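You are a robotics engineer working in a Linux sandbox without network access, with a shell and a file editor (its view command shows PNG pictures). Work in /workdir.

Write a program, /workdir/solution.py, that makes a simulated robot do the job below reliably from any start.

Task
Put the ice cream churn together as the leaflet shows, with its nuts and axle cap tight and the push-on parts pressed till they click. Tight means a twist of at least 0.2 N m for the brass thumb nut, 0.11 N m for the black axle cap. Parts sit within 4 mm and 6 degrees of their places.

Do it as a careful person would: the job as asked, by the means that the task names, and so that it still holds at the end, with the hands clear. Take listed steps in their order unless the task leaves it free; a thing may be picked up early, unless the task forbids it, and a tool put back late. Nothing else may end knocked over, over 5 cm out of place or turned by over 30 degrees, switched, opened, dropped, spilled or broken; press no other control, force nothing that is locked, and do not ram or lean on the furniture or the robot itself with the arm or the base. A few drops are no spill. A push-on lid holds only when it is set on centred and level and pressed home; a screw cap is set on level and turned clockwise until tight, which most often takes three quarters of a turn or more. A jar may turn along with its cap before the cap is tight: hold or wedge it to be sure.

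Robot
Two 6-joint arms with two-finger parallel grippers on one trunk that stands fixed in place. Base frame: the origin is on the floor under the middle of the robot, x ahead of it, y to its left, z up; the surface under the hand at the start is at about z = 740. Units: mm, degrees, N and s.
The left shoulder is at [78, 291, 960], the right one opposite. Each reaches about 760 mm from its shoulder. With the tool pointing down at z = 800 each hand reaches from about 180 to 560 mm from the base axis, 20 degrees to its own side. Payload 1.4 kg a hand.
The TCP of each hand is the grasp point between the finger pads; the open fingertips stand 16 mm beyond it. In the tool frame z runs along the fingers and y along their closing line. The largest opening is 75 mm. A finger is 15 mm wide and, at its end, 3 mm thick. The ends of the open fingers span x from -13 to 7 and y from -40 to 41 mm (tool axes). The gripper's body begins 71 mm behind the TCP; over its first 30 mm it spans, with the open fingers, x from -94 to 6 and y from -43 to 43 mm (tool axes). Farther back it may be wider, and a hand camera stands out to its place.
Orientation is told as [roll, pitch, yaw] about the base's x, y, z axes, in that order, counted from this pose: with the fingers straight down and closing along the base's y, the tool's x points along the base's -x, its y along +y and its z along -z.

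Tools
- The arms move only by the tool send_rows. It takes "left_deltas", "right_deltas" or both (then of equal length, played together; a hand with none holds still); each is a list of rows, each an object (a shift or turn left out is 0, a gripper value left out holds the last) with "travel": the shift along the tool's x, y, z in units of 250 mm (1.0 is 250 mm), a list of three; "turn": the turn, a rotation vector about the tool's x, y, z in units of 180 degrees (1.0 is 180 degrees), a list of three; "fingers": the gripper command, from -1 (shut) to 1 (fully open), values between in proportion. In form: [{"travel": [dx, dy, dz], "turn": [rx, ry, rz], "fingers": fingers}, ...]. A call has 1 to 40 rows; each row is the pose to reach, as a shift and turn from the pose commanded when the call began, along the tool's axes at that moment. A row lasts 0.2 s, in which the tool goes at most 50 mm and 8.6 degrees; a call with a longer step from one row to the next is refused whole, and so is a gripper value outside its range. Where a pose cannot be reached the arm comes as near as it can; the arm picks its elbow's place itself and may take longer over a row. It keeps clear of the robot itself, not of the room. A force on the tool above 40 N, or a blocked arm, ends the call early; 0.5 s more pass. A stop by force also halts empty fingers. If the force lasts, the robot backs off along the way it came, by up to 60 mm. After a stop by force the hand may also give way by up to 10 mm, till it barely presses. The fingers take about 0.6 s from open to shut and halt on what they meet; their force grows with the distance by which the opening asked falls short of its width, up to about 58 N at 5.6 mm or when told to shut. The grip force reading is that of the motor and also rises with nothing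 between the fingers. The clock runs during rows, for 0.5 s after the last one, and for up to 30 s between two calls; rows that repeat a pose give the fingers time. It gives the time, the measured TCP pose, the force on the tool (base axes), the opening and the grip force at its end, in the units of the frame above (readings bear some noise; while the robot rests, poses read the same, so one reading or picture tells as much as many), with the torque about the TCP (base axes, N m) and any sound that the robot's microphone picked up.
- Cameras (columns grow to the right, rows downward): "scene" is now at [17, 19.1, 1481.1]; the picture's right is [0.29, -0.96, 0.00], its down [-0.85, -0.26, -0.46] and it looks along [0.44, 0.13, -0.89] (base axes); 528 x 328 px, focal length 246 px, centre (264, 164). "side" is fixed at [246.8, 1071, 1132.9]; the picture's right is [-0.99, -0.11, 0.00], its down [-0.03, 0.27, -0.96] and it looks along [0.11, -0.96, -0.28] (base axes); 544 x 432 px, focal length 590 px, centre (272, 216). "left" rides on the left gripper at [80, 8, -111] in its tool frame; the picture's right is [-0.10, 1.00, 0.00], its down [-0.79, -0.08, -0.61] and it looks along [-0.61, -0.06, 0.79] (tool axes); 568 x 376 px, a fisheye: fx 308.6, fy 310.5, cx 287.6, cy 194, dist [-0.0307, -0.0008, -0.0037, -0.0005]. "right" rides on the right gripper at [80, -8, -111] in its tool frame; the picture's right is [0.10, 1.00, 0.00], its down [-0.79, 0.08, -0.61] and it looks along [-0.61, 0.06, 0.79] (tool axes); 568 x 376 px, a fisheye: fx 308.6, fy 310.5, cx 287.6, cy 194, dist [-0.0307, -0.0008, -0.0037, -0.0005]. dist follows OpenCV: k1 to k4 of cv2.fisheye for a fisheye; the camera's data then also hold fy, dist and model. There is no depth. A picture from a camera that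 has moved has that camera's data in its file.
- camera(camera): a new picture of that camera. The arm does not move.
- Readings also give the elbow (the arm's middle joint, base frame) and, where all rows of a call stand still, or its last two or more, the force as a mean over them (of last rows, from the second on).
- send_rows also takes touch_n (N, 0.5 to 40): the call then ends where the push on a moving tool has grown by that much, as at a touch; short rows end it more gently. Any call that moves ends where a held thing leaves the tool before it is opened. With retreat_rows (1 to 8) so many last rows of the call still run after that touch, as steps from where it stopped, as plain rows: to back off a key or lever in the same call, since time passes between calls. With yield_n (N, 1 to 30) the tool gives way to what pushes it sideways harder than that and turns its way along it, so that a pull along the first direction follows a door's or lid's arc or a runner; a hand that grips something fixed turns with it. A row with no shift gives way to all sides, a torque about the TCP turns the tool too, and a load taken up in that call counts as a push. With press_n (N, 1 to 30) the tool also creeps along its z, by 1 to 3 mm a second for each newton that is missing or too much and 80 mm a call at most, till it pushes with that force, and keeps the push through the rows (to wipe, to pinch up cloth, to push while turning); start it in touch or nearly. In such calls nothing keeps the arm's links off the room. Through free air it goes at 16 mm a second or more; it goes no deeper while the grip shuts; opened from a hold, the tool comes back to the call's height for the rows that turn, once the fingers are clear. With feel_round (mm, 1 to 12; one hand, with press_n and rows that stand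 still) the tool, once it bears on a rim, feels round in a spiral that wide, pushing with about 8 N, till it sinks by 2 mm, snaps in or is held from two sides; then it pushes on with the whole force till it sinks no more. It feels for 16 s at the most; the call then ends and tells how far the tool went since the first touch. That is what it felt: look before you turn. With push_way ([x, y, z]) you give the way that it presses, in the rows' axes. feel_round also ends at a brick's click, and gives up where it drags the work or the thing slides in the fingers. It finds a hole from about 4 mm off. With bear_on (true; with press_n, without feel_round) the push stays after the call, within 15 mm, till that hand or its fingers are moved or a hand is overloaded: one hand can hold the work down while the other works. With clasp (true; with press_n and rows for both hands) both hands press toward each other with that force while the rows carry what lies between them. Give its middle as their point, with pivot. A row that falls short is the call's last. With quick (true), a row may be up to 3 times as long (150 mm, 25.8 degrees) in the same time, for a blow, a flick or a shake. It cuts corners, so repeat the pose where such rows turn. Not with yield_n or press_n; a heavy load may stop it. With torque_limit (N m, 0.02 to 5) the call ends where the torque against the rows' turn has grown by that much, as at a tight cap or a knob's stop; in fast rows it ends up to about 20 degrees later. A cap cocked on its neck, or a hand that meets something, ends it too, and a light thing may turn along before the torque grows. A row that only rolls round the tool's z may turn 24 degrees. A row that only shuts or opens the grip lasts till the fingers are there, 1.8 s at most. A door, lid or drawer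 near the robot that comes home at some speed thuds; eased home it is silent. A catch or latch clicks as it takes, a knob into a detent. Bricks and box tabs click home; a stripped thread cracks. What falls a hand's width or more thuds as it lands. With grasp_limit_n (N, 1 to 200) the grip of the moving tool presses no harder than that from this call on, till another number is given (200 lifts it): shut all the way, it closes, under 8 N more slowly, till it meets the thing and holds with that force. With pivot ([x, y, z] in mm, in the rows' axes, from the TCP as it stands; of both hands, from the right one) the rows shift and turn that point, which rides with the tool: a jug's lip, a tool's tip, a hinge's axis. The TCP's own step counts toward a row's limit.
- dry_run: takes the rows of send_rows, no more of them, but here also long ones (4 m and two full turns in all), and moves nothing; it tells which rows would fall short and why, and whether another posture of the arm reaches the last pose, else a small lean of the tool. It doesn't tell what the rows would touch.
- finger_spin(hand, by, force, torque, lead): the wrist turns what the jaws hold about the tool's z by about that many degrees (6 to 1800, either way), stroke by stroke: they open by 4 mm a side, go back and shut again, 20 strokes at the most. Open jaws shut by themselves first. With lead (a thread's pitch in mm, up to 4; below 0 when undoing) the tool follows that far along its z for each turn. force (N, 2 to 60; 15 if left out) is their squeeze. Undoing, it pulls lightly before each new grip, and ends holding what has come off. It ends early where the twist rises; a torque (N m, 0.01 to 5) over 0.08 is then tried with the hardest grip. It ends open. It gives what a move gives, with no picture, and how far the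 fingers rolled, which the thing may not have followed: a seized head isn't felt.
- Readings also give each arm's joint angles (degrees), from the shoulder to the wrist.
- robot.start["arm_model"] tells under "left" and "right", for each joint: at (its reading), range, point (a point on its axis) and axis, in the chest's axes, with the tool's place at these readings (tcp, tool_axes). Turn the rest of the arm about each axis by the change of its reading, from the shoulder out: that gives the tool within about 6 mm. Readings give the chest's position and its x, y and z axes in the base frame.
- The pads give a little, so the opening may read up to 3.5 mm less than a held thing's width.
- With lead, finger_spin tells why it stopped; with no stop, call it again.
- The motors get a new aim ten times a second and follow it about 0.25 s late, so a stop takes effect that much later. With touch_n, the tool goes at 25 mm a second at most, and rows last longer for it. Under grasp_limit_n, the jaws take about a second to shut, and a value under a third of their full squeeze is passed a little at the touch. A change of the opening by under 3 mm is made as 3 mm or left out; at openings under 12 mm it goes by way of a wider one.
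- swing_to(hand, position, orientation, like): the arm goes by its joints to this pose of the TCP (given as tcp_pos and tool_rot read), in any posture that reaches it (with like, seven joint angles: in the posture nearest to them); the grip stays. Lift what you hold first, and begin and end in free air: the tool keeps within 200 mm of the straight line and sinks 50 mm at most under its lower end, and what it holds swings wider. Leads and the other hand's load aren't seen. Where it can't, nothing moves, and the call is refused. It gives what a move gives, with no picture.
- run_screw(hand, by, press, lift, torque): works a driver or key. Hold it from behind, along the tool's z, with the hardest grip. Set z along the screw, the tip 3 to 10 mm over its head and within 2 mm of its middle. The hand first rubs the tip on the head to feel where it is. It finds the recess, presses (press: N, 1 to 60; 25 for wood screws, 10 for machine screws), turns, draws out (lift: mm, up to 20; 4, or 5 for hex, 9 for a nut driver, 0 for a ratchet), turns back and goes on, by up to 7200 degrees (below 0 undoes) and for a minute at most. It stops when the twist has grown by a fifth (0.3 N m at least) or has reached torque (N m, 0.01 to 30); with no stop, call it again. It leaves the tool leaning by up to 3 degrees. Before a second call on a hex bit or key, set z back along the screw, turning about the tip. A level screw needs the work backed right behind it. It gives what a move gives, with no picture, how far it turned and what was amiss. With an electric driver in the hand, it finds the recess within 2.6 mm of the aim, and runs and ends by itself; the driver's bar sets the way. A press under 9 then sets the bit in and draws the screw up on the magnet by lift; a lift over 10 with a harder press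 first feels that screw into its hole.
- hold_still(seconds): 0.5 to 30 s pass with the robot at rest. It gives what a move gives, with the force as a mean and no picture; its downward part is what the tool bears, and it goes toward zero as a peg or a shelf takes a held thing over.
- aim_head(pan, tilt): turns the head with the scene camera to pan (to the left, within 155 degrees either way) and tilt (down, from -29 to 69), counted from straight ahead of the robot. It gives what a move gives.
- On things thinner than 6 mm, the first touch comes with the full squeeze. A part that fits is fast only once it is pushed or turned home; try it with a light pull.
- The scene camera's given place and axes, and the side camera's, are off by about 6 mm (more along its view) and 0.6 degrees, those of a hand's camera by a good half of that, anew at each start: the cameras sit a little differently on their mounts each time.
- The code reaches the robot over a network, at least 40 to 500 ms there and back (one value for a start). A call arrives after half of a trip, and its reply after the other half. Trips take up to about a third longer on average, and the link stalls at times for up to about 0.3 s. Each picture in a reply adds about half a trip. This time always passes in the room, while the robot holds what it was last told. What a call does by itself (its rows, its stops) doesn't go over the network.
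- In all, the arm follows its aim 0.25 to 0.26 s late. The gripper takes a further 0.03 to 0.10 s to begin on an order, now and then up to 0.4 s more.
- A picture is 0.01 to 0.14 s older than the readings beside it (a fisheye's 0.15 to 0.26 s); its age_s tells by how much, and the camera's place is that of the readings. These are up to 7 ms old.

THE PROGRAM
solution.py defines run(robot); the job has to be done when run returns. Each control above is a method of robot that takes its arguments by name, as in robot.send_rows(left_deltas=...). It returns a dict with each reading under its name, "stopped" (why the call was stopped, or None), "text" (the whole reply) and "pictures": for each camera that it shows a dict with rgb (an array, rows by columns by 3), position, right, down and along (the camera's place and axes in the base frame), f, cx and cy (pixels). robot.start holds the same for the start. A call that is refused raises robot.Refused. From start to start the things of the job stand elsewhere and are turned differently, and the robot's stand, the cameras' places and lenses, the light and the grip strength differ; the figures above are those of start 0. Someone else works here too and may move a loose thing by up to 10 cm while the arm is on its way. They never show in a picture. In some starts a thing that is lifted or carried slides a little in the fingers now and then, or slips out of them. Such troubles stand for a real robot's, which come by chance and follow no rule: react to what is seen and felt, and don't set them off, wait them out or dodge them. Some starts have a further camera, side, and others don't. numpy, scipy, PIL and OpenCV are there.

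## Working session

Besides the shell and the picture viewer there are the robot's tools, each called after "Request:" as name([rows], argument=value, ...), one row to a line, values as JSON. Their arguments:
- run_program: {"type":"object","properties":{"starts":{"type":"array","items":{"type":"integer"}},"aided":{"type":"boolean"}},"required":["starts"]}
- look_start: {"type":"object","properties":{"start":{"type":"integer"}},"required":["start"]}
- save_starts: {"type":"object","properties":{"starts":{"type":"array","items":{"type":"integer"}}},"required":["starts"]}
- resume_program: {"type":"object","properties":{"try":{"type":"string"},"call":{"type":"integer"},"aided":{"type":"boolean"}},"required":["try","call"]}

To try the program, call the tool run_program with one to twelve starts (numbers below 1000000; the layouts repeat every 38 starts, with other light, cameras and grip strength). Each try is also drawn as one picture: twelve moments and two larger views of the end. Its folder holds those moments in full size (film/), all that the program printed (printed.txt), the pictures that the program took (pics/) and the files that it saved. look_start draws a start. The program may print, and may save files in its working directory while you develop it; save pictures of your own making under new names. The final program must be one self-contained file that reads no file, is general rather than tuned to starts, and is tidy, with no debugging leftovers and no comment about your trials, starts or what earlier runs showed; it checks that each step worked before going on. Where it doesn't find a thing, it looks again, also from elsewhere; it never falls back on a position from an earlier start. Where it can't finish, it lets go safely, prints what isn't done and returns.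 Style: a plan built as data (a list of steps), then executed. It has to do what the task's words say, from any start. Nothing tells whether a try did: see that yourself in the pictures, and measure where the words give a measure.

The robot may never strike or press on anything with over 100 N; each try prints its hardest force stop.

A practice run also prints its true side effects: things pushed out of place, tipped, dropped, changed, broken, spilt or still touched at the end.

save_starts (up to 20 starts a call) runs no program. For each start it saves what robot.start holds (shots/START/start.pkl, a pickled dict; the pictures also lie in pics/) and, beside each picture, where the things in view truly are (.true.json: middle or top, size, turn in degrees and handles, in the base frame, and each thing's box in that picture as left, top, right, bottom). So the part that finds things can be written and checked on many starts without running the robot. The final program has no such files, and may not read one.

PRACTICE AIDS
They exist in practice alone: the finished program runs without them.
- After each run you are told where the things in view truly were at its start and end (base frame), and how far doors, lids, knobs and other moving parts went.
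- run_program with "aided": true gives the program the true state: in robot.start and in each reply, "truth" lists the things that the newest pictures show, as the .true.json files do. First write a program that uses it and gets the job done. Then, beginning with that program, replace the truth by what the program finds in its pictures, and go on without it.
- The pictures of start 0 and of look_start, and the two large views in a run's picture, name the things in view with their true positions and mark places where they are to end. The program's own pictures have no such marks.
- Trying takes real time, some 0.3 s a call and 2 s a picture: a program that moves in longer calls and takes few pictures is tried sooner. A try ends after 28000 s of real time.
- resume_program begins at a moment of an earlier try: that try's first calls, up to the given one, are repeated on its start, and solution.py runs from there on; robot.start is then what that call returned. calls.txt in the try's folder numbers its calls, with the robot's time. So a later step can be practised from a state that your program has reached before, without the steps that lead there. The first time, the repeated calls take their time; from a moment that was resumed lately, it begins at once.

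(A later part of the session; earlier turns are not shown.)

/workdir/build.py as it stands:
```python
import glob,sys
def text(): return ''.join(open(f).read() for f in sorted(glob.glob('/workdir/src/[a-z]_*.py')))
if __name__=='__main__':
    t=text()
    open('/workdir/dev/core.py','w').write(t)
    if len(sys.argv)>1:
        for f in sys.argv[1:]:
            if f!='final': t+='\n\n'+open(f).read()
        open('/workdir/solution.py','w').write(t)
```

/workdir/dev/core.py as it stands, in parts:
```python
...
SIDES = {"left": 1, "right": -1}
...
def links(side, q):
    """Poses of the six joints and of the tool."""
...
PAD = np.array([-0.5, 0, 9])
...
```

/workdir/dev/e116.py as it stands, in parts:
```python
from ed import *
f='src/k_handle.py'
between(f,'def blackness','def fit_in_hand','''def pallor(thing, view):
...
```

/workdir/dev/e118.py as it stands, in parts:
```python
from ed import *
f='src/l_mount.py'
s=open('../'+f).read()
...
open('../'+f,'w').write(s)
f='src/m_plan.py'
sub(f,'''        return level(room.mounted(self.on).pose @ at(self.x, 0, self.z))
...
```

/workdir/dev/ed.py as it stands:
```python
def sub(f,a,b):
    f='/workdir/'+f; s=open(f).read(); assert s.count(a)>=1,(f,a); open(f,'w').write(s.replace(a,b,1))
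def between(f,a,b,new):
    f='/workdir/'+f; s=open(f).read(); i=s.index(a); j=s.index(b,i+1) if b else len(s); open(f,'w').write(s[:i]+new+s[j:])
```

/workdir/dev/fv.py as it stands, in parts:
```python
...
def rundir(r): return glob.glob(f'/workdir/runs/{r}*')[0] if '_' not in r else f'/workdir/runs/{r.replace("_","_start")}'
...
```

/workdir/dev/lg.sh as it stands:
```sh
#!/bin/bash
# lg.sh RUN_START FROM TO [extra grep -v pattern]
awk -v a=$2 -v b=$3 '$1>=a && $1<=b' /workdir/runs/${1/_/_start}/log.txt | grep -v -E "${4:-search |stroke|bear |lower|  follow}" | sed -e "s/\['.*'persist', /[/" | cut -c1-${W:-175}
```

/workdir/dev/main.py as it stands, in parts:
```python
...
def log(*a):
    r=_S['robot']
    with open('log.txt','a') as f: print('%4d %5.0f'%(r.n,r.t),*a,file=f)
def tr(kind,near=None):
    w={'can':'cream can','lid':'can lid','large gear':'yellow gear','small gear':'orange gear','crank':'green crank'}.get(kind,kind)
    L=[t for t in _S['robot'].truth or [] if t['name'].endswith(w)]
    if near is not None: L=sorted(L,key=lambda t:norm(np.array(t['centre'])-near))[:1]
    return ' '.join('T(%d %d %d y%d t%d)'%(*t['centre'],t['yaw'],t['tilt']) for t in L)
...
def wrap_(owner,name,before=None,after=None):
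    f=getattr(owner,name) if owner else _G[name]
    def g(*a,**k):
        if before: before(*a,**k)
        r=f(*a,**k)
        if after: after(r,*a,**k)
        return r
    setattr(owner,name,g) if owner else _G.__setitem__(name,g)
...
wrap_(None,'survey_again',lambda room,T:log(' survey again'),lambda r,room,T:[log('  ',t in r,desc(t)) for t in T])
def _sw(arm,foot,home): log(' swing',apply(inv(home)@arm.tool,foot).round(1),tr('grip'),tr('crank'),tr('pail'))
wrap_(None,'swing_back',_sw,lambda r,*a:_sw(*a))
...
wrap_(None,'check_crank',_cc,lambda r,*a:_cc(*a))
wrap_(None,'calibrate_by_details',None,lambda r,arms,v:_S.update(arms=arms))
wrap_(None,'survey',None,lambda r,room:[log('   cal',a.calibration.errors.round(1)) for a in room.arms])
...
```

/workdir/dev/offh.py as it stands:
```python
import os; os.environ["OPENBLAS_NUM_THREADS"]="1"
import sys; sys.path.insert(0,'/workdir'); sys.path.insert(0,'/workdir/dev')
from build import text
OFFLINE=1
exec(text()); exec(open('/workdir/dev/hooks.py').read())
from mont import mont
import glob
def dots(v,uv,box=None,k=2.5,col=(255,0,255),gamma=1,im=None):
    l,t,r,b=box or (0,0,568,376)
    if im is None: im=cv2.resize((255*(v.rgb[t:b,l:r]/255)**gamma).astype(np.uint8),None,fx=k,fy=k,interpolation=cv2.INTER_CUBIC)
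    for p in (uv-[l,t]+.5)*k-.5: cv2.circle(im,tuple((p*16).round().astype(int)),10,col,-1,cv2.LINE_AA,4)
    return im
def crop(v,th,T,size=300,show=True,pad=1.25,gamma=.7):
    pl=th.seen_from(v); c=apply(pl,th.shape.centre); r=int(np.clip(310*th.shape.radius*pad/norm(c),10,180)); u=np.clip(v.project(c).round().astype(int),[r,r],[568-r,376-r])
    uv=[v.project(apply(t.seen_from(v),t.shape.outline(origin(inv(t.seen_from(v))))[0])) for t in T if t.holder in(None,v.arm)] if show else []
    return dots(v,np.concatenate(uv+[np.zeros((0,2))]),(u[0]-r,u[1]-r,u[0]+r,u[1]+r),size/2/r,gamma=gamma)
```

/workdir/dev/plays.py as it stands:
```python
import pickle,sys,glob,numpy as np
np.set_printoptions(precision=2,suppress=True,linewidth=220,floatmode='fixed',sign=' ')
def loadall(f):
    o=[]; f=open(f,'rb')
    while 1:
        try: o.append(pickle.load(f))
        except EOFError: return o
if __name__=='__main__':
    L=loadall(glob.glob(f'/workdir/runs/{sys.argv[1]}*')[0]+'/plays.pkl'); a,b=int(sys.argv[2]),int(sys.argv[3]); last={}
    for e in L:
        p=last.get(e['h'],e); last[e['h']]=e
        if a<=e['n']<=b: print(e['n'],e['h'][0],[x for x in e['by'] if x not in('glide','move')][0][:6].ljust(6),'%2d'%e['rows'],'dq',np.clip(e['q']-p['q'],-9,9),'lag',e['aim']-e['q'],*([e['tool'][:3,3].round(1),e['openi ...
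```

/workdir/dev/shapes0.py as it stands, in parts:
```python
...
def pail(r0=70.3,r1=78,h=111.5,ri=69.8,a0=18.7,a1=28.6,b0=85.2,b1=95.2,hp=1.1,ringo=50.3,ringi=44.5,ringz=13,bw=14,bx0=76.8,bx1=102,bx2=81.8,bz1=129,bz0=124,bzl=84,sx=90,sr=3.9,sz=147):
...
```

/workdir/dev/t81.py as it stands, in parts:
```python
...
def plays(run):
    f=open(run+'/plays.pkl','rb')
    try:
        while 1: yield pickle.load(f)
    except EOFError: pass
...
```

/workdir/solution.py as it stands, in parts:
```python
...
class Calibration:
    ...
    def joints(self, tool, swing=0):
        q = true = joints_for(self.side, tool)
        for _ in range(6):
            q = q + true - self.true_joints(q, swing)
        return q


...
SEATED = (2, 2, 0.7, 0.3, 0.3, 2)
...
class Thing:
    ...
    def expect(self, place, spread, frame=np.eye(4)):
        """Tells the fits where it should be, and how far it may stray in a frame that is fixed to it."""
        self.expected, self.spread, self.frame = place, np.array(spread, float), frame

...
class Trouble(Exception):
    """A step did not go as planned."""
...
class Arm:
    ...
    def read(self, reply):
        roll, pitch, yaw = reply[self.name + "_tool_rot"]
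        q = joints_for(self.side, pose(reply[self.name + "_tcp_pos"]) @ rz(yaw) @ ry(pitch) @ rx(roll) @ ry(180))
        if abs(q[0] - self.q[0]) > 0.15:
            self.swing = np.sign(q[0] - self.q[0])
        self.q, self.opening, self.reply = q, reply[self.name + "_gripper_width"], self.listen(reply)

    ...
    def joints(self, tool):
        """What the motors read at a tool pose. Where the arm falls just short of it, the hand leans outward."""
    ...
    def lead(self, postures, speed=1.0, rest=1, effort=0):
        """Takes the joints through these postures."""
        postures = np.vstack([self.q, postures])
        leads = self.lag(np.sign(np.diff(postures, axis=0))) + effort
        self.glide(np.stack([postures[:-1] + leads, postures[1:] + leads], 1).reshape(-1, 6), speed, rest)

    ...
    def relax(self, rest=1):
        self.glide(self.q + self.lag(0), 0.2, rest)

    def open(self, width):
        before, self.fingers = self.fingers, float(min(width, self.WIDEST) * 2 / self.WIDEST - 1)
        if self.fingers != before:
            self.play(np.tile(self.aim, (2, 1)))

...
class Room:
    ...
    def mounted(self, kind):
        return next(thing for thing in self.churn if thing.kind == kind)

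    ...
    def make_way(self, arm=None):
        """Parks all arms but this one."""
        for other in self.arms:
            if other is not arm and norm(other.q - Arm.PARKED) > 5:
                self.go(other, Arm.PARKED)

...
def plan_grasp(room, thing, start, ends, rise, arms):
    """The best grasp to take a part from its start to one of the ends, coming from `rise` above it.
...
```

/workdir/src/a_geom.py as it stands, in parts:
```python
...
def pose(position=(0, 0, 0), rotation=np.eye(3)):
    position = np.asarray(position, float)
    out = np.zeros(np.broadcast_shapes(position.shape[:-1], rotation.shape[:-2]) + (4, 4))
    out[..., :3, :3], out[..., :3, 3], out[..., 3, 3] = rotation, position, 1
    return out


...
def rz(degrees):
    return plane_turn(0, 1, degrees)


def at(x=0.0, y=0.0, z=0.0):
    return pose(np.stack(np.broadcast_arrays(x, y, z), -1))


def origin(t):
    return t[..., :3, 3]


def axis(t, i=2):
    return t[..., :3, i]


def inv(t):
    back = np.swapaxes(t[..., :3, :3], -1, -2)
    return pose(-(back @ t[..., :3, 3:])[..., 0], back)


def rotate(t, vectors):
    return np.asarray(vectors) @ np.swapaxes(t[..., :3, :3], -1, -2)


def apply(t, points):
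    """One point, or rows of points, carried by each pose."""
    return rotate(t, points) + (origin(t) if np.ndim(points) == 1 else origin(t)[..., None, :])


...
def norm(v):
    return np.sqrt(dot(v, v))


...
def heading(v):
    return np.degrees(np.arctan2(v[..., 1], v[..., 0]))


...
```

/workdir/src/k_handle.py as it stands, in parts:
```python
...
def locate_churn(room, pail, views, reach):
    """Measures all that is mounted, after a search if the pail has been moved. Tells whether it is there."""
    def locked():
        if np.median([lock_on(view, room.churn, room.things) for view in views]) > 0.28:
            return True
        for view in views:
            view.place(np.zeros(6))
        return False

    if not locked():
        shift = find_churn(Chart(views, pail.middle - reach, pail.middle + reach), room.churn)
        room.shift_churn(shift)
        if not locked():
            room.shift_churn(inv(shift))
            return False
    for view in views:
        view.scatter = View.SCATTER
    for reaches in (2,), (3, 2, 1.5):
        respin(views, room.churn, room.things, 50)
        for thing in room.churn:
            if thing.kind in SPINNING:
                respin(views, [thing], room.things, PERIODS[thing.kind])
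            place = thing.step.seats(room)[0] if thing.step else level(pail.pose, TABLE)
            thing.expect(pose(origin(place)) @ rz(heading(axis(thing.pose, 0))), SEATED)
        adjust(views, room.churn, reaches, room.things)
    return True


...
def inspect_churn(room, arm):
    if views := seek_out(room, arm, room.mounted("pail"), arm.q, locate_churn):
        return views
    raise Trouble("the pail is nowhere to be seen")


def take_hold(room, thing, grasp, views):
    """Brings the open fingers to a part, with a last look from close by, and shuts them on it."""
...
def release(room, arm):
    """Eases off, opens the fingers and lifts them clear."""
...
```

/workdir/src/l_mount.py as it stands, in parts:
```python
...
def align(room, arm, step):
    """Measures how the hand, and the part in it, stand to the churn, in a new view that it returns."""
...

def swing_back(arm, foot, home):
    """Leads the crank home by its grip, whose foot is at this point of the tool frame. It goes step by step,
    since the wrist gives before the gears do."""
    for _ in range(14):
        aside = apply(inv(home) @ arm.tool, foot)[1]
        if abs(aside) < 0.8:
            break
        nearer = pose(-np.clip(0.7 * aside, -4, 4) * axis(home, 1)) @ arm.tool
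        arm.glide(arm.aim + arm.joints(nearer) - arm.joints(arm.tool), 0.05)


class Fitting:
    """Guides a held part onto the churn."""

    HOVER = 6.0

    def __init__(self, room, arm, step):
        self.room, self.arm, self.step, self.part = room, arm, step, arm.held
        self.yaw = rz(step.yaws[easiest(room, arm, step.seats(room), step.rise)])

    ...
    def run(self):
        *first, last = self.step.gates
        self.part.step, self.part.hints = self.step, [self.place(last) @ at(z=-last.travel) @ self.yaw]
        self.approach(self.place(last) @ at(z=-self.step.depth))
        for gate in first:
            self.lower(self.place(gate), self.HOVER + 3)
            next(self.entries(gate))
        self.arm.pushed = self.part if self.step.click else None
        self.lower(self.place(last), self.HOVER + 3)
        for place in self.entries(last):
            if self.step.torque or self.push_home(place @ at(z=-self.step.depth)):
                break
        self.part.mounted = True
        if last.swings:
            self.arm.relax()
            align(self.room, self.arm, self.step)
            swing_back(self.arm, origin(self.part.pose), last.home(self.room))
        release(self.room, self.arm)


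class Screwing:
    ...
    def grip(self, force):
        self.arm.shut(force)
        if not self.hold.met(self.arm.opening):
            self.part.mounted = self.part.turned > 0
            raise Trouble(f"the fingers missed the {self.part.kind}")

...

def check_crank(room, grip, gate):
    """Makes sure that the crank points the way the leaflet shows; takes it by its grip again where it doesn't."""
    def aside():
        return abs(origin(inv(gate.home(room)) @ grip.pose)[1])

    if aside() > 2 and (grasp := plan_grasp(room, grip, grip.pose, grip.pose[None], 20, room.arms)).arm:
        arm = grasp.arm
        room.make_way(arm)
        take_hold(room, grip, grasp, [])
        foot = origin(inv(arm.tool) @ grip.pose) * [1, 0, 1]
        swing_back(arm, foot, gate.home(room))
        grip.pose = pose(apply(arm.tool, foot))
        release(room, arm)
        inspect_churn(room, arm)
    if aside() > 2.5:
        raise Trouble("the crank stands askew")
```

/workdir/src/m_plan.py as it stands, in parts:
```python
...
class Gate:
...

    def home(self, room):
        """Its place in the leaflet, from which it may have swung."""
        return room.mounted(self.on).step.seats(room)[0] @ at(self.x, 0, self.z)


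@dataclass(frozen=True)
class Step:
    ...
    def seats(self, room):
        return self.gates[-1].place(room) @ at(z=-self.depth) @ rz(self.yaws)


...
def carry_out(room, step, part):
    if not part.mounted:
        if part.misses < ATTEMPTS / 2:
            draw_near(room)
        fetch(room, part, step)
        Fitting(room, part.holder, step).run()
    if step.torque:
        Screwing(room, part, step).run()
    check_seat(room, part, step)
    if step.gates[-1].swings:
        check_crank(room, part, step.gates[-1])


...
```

```bash
cd /workdir/dev && cat > e120.py <<'EOF'
from ed import *
f='src/l_mount.py'
s=open('../'+f).read()
a=s.index('def swing_back('); b=s.index('class Fitting:')
s=s[:a]+s[b:]
s=s[:s.index('def check_crank(')]+'''def swing_crank(arm, foot, hub):
    """Leads the crank by its grip, whose foot is at this point of the tool frame, till it points along the hub's x.
    The wrist gives before the gears do, so the aim runs ahead, but never so far as to tip the pail."""
    start, turned = arm.tool, 0
    out = apply(inv(hub) @ start, foot)
    for _ in range(60):
        swung = heading(apply(inv(hub) @ arm.tool, foot))
        turned -= np.clip(0.7 * swung, -4, 4)
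        if abs(swung) < 0.8 or abs(heading(out) + turned - swung) > 16:
            break
        arm.lead(arm.joints(pose(rotate(hub, rotate(rz(turned), out) - out)) @ start), 0.1)


def straighten_crank(room, grip):
    """Turns the crank back the way the leaflet shows it, since it swings while the cap and the grip go on."""
    def hub():
        return room.mounted("crank").step.seats(room)[0]

    def swung():
        return heading(origin(inv(hub()) @ grip.pose))

    if abs(swung()) < 2:
        return
    end = hub() @ rz(-swung()) @ inv(hub()) @ grip.pose @ rz(swung())
    grasp = plan_grasp(room, grip, grip.pose, end[None], 20, room.arms)
    if arm := grasp.arm:
        room.make_way(arm)
        take_hold(room, grip, grasp, [])
        foot = origin(inv(arm.tool) @ grip.pose) * [1, 0, 1]
        swing_crank(arm, foot, hub())
        grip.pose = pose(apply(arm.tool, foot))
        room.mounted("crank").pose = hub() @ rz(swung())
        release(room, arm)
        inspect_churn(room, arm)
    if abs(swung()) > 2.5:
        raise Trouble("the crank stands askew")
'''
open('../'+f,'w').write(s)
sub(f,'''        if last.swings:
            self.arm.relax()
            align(self.room, self.arm, self.step)
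            swing_back(self.arm, origin(self.part.pose), last.home(self.room))
''','')
f='src/m_plan.py'
sub(f,'''
    def home(self, room):
        """Its place in the leaflet, from which it may have swung."""
        return room.mounted(self.on).step.seats(room)[0] @ at(self.x, 0, self.z)
''','')
sub(f,'check_crank(room, part, step.gates[-1])','straighten_crank(room, part)')
sub('src/k_handle.py','''            thing.expect(pose(origin(place)) @ rz(heading(axis(thing.pose, 0))), SEATED)
''','''            if thing.kind == "grip" and norm(origin(thing.pose - place)) > 6:
                thing.pose = place
            thing.expect(pose(origin(place)) @ rz(heading(axis(thing.pose, 0))), SEATED)
''')
s=open('main.py').read()
a=s.index('def _sw('); b=s.index("wrap_(None,'calibrate_by_details'")
s=s[:a]+'''def _sw(arm,foot,hub): log(' swing %.1f'%heading(apply(inv(hub)@arm.tool,foot)),arm.name,tr('grip'),tr('crank'),tr('pail'))
wrap_(None,'swing_crank',_sw,lambda r,*a:_sw(*a))
def _cc(room,grip): log(' crank check %.1f'%heading(origin(inv(room.mounted('crank').step.seats(room)[0])@grip.pose)),tr('grip'),tr('crank'),tr('pail'))
wrap_(None,'straighten_crank',_cc,lambda r,*a:_cc(*a))
'''+s[b:]
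open('main.py','w').write(s)
EOF
python3 e120.py; cd ..; awk 'length>120{print FILENAME":"FNR}' src/*.py; grep -n "^def heading" -A4 src/a_geom.py; grep -n "^def rotate" -A4 src/a_geom.py; python3 build.py dev/hooks.py dev/main.py; echo "RESUME='/workdir/runs/055_start264/s981.pkl'" >> solution.py
```

```text
118:def heading(v):
119-    return np.degrees(np.arctan2(v[..., 1], v[..., 0]))
120-
121-
122-def angle(a, b):
83:def rotate(t, vectors):
84-    return np.asarray(vectors) @ np.swapaxes(t[..., :3, :3], -1, -2)
85-
86-
87-def apply(t, points):
```

Request:
resume_program(try="055_start264", call=981, aided=true)

```text
start 264: the program ran to its end; ended at 2275 s after 116 calls; force stops 0; side effects: none; picture: runs/056_start264/film.png
truly, at the start (base frame, mm): wooden churn pail middle [586.0, 109.0, 815.0], turned 117.0 degrees; cream can middle [599.0, 491.0, 799.0], turned 92.0 degrees; white dasher middle [577.0, 396.0, 817.0], turned -94.0 degrees; can lid middle [484.0, 464.0, 759.0], turned -94.0 degrees; green gear bridge middle [393.0, 471.0, 780.0], turned -94.0 degrees; large yellow gear middle [457.0, -126.0, 762.0], turned -94.0 degrees; brass thumb nut middle [411.0, -82.0, 755.0], turned -179.0 degrees; brass thumb nut middle [359.0, -194.0, 755.0], turned -118.0 degrees; small orange gear middle [353.0, -93.0, 753.0], turned 108.0 degrees; clear gear cover middle [452.0, -225.0, 757.0], turned -94.0 degrees; green crank middle [535.0, -153.0, 760.0], turned -4.0 degrees; black axle cap middle [529.0, -301.0, 756.0], turned 32.0 degrees; red crank grip middle [691.0, -173.0, 751.0], turned 26.0 degrees; blue gear board middle [477.0, -195.0, 745.0], turned -94.0 degrees; grey can board middle [493.0, 463.0, 747.0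], turned -94.0 degrees
truly, at the end (base frame, mm): wooden churn pail middle [391.0, 69.0, 815.0], turned 54.0 degrees; cream can middle [390.0, 69.0, 800.0], turned 63.0 degrees; white dasher middle [390.0, 69.0, 823.0], turned -140.0 degrees; can lid middle [389.0, 70.0, 855.0], turned -160.0 degrees; green gear bridge middle [391.0, 71.0, 895.0], turned -126.0 degrees; large yellow gear middle [370.0, 41.0, 896.0], turned -123.0 degrees; brass thumb nut middle [443.0, 142.0, 885.0], turned 34.0 degrees; brass thumb nut middle [338.0, -4.0, 885.0], turned 57.0 degrees; small orange gear middle [390.0, 69.0, 887.0], turned -40.0 degrees; clear gear cover middle [378.0, 53.0, 887.0], turned -126.0 degrees; green crank middle [347.0, 59.0, 910.0], turned -129.0 degrees; black axle cap middle [370.0, 41.0, 919.0], turned -72.0 degrees; red crank grip middle [322.0, 79.0, 927.0], turned 84.0 degrees; grey can board middle [493.0, 463.0, 747.0], turned -94.0 degrees
The churn is put together.
```

```bash
cd /workdir; W=200 dev/lg.sh 056_264 1018 1200 "search " | head -40; cd dev; cat > t108.py <<'EOF'
from fv import *
np.set_printoptions(precision=1,suppress=True,linewidth=200)
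for run in sys.argv[1:]:
    E=[e for e in loadall(rundir(run)+'/plays.pkl') if 'swing_crank' in e['by']]
    print(run,'lead',[round(float(norm((apply(links(SIDES[e['h']],e['aim'])[-1],PAD)-apply(links(SIDES[e['h']],e['q'])[-1],PAD))[:2]))) for e in E])
    print('   fz',[round(e['force'][2]) for e in E],'z',[round(apply(e['tool'],PAD)[2]) for e in E][::4])
EOF
python3 t108.py 056_264
```

```text
1019  2117  hold grip (375.3 -153.3 760.0 y0 t88.5 m0.46) T(376 -153 760 y2 t88) lock 0.46 off [1.11 0.42 0.71] 21.9
1021  2119  picked [ 0.4 -0.   0.2 -0.3  0.8 -0.6] far 0.4 m 0.17
1021  2119 == fit grip cpu 20
1024  2126  approach grip (413.4 81.9 955.3 y70 t1.6 m0.31) T(415 82 956 y82 t0) drift [-1.6 -1.2 -1.5  0.2 -0.1 -0. ] q [ 62.  51.  53.  72. 133. -99.]
1025  2129   lower 9.0 [-0.8  3.4  7.8  0.4]
1033  2148   poke aim [-0.1  0.1  0. ] got [ -1.7   0.3 -13.5  -0.1] tilt 1.3 m 0.34/0.56 T(416 79 929 y82 t1)
1034  2150    bear 4 [413.7  80.1 907.7] [-0.4, -0.6, 5.1] 21.9
1035  2153    bear 7 [412.8  80.2 906.9] [0.0, -2.4, 7.4] 21.9
1036  2155       said ['heard: snap']
1036  2155    bear 10 [413.2  80.  904.9] [0.2, -3.1, 9.3] 21.9
1036  2155  release grip (413.7 80.3 923.2 y70 t1.9 m0.34) T(416 81 927 y82 t2)
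1046  2174  churn 0.38 pail (389.2 68.2 815.4 y54 t0.2 m0.50) T(391 69 815 y54 t0) grip (414.9 79.3 927.9 y70 t0.4 m0.55) T(417 80 927 y82 t1)
1046  2174  crank check -104.4 T(417 80 927 y82 t1) T(392 60 910 y130 t1) T(391 69 815 y54 t0)
1057  2206  hold grip (414.9 79.3 927.9 y70 t0.4 m0.35) T(417 80 927 y82 t1) lock 0.35 off [0.08 0.52 0.6 ] 22.2
1057  2206  swing -103.9 left T(417 80 927 y82 t1) T(392 60 910 y130 t1) T(391 69 815 y54 t0)
1085  2253  swing -0.6 left T(323 79 928 y83 t0) T(347 59 911 y-129 t0) T(391 69 815 y54 t0)
1085  2253  release None
1095  2267  churn 0.30 pail (389.2 69.1 814.6 y55 t0.2 m0.46) T(391 69 815 y54 t0) grip (320.4 78.1 927.4 y0 t0.4 m0.46) T(322 79 927 y84 t1)
1095  2267  crank check -2.2 T(322 79 927 y84 t1) T(347 59 910 y-129 t1) T(391 69 815 y54 t0)
1097  2275 END cpu 26
056_264 lead [4, 7, 8, 6, 6, 7, 8, 10, 8, 7, 7, 7, 8, 7, 7, 7, 5, 7, 7, 6, 7, 6, 7, 6, 6, 6, 7, 6]
   fz [1, 1, 0, 0, 1, 0, 0, 0, 1, 1, 1, 1, 0, 0, 1, 0, 1, 1, 0, -1, 0, 1, 1, 1, 0, 1, 0, 3] z [931, 930, 931, 931, 931, 931, 932]
```

```bash
cd /workdir/dev && python3 - <<'EOF'
from ed import *
sub('src/l_mount.py','if abs(swung()) > 2.5:','if abs(swung()) > 2:')
EOF
grep -h "did not get\|has moved" ../runs/05[25]_*/log.txt -H | cut -c1-110; cat > t109.py <<'EOF'
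from fv import *
np.set_printoptions(precision=1,suppress=True,linewidth=200)
for run in sys.argv[1:]:
    L=open(rundir(run)+'/log.txt').read().split('\n')
    for i,l in enumerate(L):
        if 'did not get' in l:
            n=int(l.split()[0]); print(L[i-2][:150]); print(L[i-1][:150])
            for e in loadall(rundir(run)+'/plays.pkl'):
                if n-8<=e['n']<=n: print(' ',e['n'],e['by'][2],apply(e['tool'],PAD),'q',e['q'].round(),e['aim']-e['q'],e['force'])
EOF
python3 t109.py 055_264 055_265
```

```text
../runs/052_start226/log.txt: 740  1428 !! trouble the crank has moved ['persist', 'carry_out', 'fetch', 'pick
../runs/052_start227/log.txt: 944  1824 !! trouble the grip has moved ['persist', 'carry_out', 'fetch', 'pick'
../runs/052_start229/log.txt: 899  1620 !! trouble the cap has moved ['persist', 'carry_out', 'fetch', 'pick',
../runs/052_start230/log.txt:1045  2162 !! trouble the fingers did not get to the grip ['persist', 'carry_out'
../runs/052_start230/log.txt:1066  2215 !! trouble the grip has moved ['persist', 'carry_out', 'fetch', 'pick'
../runs/052_start233/log.txt: 962  1746 !! trouble the fingers did not get to the grip ['persist', 'carry_out'
../runs/055_start262/log.txt: 613  1221 !! trouble the small gear has moved ['persist', 'carry_out', 'fetch', 
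../runs/055_start264/log.txt: 634  1293 !! trouble the fingers did not get to the small gear ['persist', 'carr
../runs/055_start264/log.txt: 661  1348 !! trouble the fingers did not get to the small gear ['persist', 'carr
../runs/055_start265/log.txt:1029  2018 !! trouble the fingers did not get to the grip ['persist', 'carry_out'
 623  1257  inspect small gear (351.2 -93.9 752.7 y6 t1.3 m0.57) T(353 -93 753 y108 t0)
 623  1257  plan left cost 3.7 hold (0, 0, 7.6) tilt 25 direct
  627 slide [342.3 -92.3 758.9] q [ 68.0  59.0  74.0  46.0 114.0 -88.0] [-0.7  1.6  0.1 -1.8 -0.2 -0.8] [-2.1, -0.7, 4.8]
  628 move [342.7 -92.2 759.1] q [ 68.0  59.0  74.0  46.0 114.0 -89.0] [-1.0  1.6 -0.5 -1.8  0.1 -0.6] [-3.2, 1.6, 3.2]
  629 move [342.9 -92.0 758.5] q [ 68.0  59.0  74.0  46.0 114.0 -89.0] [-1.1  1.7 -0.6 -1.9  0.2 -0.6] [-3.5, 0.1, 4.3]
  630 move [343.0 -91.9 758.4] q [ 68.0  59.0  74.0  46.0 114.0 -89.0] [-1.3  1.8 -0.4 -2.3  0.1 -0.1] [-4.0, 1.2, 4.1]
  631 move [343.2 -91.8 758.3] q [ 68.0  59.0  74.0  46.0 114.0 -89.0] [-1.4  1.9 -0.5 -2.4 -0.3 -0.1] [-3.7, 3.5, 5.6]
  632 move [343.6 -91.5 758.5] q [ 68.0  59.0  74.0  46.0 114.0 -89.0] [-1.6  2.0 -0.5 -2.5  0.1 -0.7] [-5.5, -0.7, 4.5]
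  633 move [343.9 -91.5 758.4] q [ 68.0  59.0  74.0  46.0 114.0 -89.0] [-1.7  2.0 -0.2 -3.0 -0.4 -0.2] [-6.2, 1.3, 5.0]
  634 move [344.4 -91.6 758.9] q [ 68.0  59.0  74.0  46.0 114.0 -89.0] [-1.7  1.0  0.2 -2.9 -0.1 -0.7] [-4.4, -3.4, 4.6]
 650  1322  inspect small gear (352.3 -93.1 752.8 y6 t1.2 m0.41) T(354 -93 753 y108 t0)
 650  1322  plan left cost 4.3 hold (0, 0, 7.6) tilt 25 direct
  654 slide [345.8 -94.6 759.8] q [ 68.0  60.0  72.0  48.0 113.0 -89.0] [-0.7  1.3  0.4 -1.7  0.4 -0.8] [-1.1, -1.0, 3.9]
  655 move [346.2 -94.5 760.6] q [ 68.0  59.0  72.0  47.0 113.0 -89.0] [-0.9  0.6 -0.2 -1.0  0.1 -0.4] [-1.6, -3.2, 2.2]
  656 move [347.5 -94.1 760.1] q [ 68.0  59.0  72.0  47.0 113.0 -89.0] [-0.9  1.7 -0.7 -1.1  0.1 -0.0] [-2.7, 2.0, 2.8]
  657 move [348.4 -94.2 759.9] q [ 68.0  59.0  72.0  47.0 113.0 -89.0] [-1.0  1.7 -0.4 -1.5  0.1  0.0] [-5.5, 5.0, 5.2]
  658 move [348.9 -94.0 759.8] q [ 68.0  59.0  72.0  47.0 113.0 -89.0] [-1.1  1.9 -0.8 -1.1  0.1  0.1] [-3.7, 2.5, 4.3]
  659 move [349.2 -94.0 759.7] q [ 68.0  59.0  72.0  47.0 113.0 -89.0] [-1.3  2.0 -0.5 -1.5  0.1 -0.0] [-3.9, -0.1, 4.2]
  660 move [349.3 -93.6 759.4] q [ 67.0  59.0  72.0  47.0 113.0 -89.0] [-1.4  2.2 -0.1 -1.6  0.1 -0.0] [-4.6, 2.5, 5.5]
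  661 move [360.0 -91.6 757.6] q [ 66.0  60.0  72.0  46.0 113.0 -89.0] [-0.3  2.0 -0.3 -0.6  0.1  0.1] [-2.2, 3.9, 5.0]
1017  1988  inspect grip (706.7 -59.9 758.0 y-63 t85.1 m0.33) T(708 -60 752 y-57 t88)
1017  1988  plan right cost 6.4 hold (0, 0, 20) tilt 35 direct
  1022 slide [704.7 -56.2 760.2] q [ 24.0  71.0  56.0  -8.0  94.0 -15.0] [-0.3  1.7 -0.8  0.6 -0.3 -0.4] [-2.5, -0.9, 2.1]
  1023 move [706.2 -57.9 760.0] q [ 23.0  71.0  56.0  -8.0  94.0 -15.0] [-0.4  1.4 -0.3 -0.3  0.8  0.1] [-5.4, -1.9, 2.1]
  1024 move [707.4 -59.4 759.8] q [ 23.0  72.0  55.0  -8.0  94.0 -15.0] [-0.5  1.4  0.2  0.1  0.7  0.0] [-4.5, -1.3, 3.0]
  1025 move [707.1 -59.1 759.8] q [ 23.0  72.0  56.0  -8.0  94.0 -15.0] [-0.2  1.6  0.0  0.8  1.2 -0.1] [-2.5, -0.4, 3.1]
  1026 move [707.1 -59.2 759.7] q [ 23.0  72.0  56.0  -8.0  95.0 -15.0] [-0.2  1.8  0.1  0.8  1.3 -0.0] [-2.7, -1.1, 2.8]
  1027 move [707.3 -59.0 759.3] q [ 23.0  72.0  55.0  -8.0  94.0 -15.0] [-0.5  1.9  0.2  0.9 -0.1  0.0] [-4.8, -1.2, 4.5]
  1028 move [707.4 -59.3 759.3] q [ 23.0  72.0  55.0  -8.0  94.0 -15.0] [-0.3  1.9  0.4  1.0  1.2 -0.2] [-3.4, -0.7, 4.3]
  1029 move [708.2 -61.1 760.2] q [ 23.0  72.0  55.0  -8.0  95.0 -15.0] [-0.2  0.5  0.7  0.5  1.0 -0.5] [1.7, 1.1, 3.0]
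```

```bash
cd /workdir && awk 'length>120{print FILENAME":"FNR}' src/*.py; python3 build.py final && cp solution.py src_old6/final_057.py && python3 -c "import solution" && tail -42 src/l_mount.py
```

```text
        if step.click or step.torque or off < 3.8 and part.match > GOOD_MATCH:
            return
    part.mounted = False
    raise Trouble(f"the {part.kind} is not on its seat")


def swing_crank(arm, foot, hub):
    """Leads the crank by its grip, whose foot is at this point of the tool frame, till it points along the hub's x.
    The wrist gives before the gears do, so the aim runs ahead, but never so far as to tip the pail."""
    start, turned = arm.tool, 0
    out = apply(inv(hub) @ start, foot)
    for _ in range(60):
        swung = heading(apply(inv(hub) @ arm.tool, foot))
        turned -= np.clip(0.7 * swung, -4, 4)
        if abs(swung) < 0.8 or abs(heading(out) + turned - swung) > 16:
            break
        arm.lead(arm.joints(pose(rotate(hub, rotate(rz(turned), out) - out)) @ start), 0.1)


def straighten_crank(room, grip):
    """Turns the crank back the way the leaflet shows it, since it swings while the cap and the grip go on."""
    def hub():
        return room.mounted("crank").step.seats(room)[0]

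    def swung():
        return heading(origin(inv(hub()) @ grip.pose))

    if abs(swung()) < 2:
        return
    end = hub() @ rz(-swung()) @ inv(hub()) @ grip.pose @ rz(swung())
    grasp = plan_grasp(room, grip, grip.pose, end[None], 20, room.arms)
    if arm := grasp.arm:
        room.make_way(arm)
        take_hold(room, grip, grasp, [])
        foot = origin(inv(arm.tool) @ grip.pose) * [1, 0, 1]
        swing_crank(arm, foot, hub())
        grip.pose = pose(apply(arm.tool, foot))
        room.mounted("crank").pose = hub() @ rz(swung())
        release(room, arm)
        inspect_churn(room, arm)
    if abs(swung()) > 2:
        raise Trouble("the crank stands askew")
```

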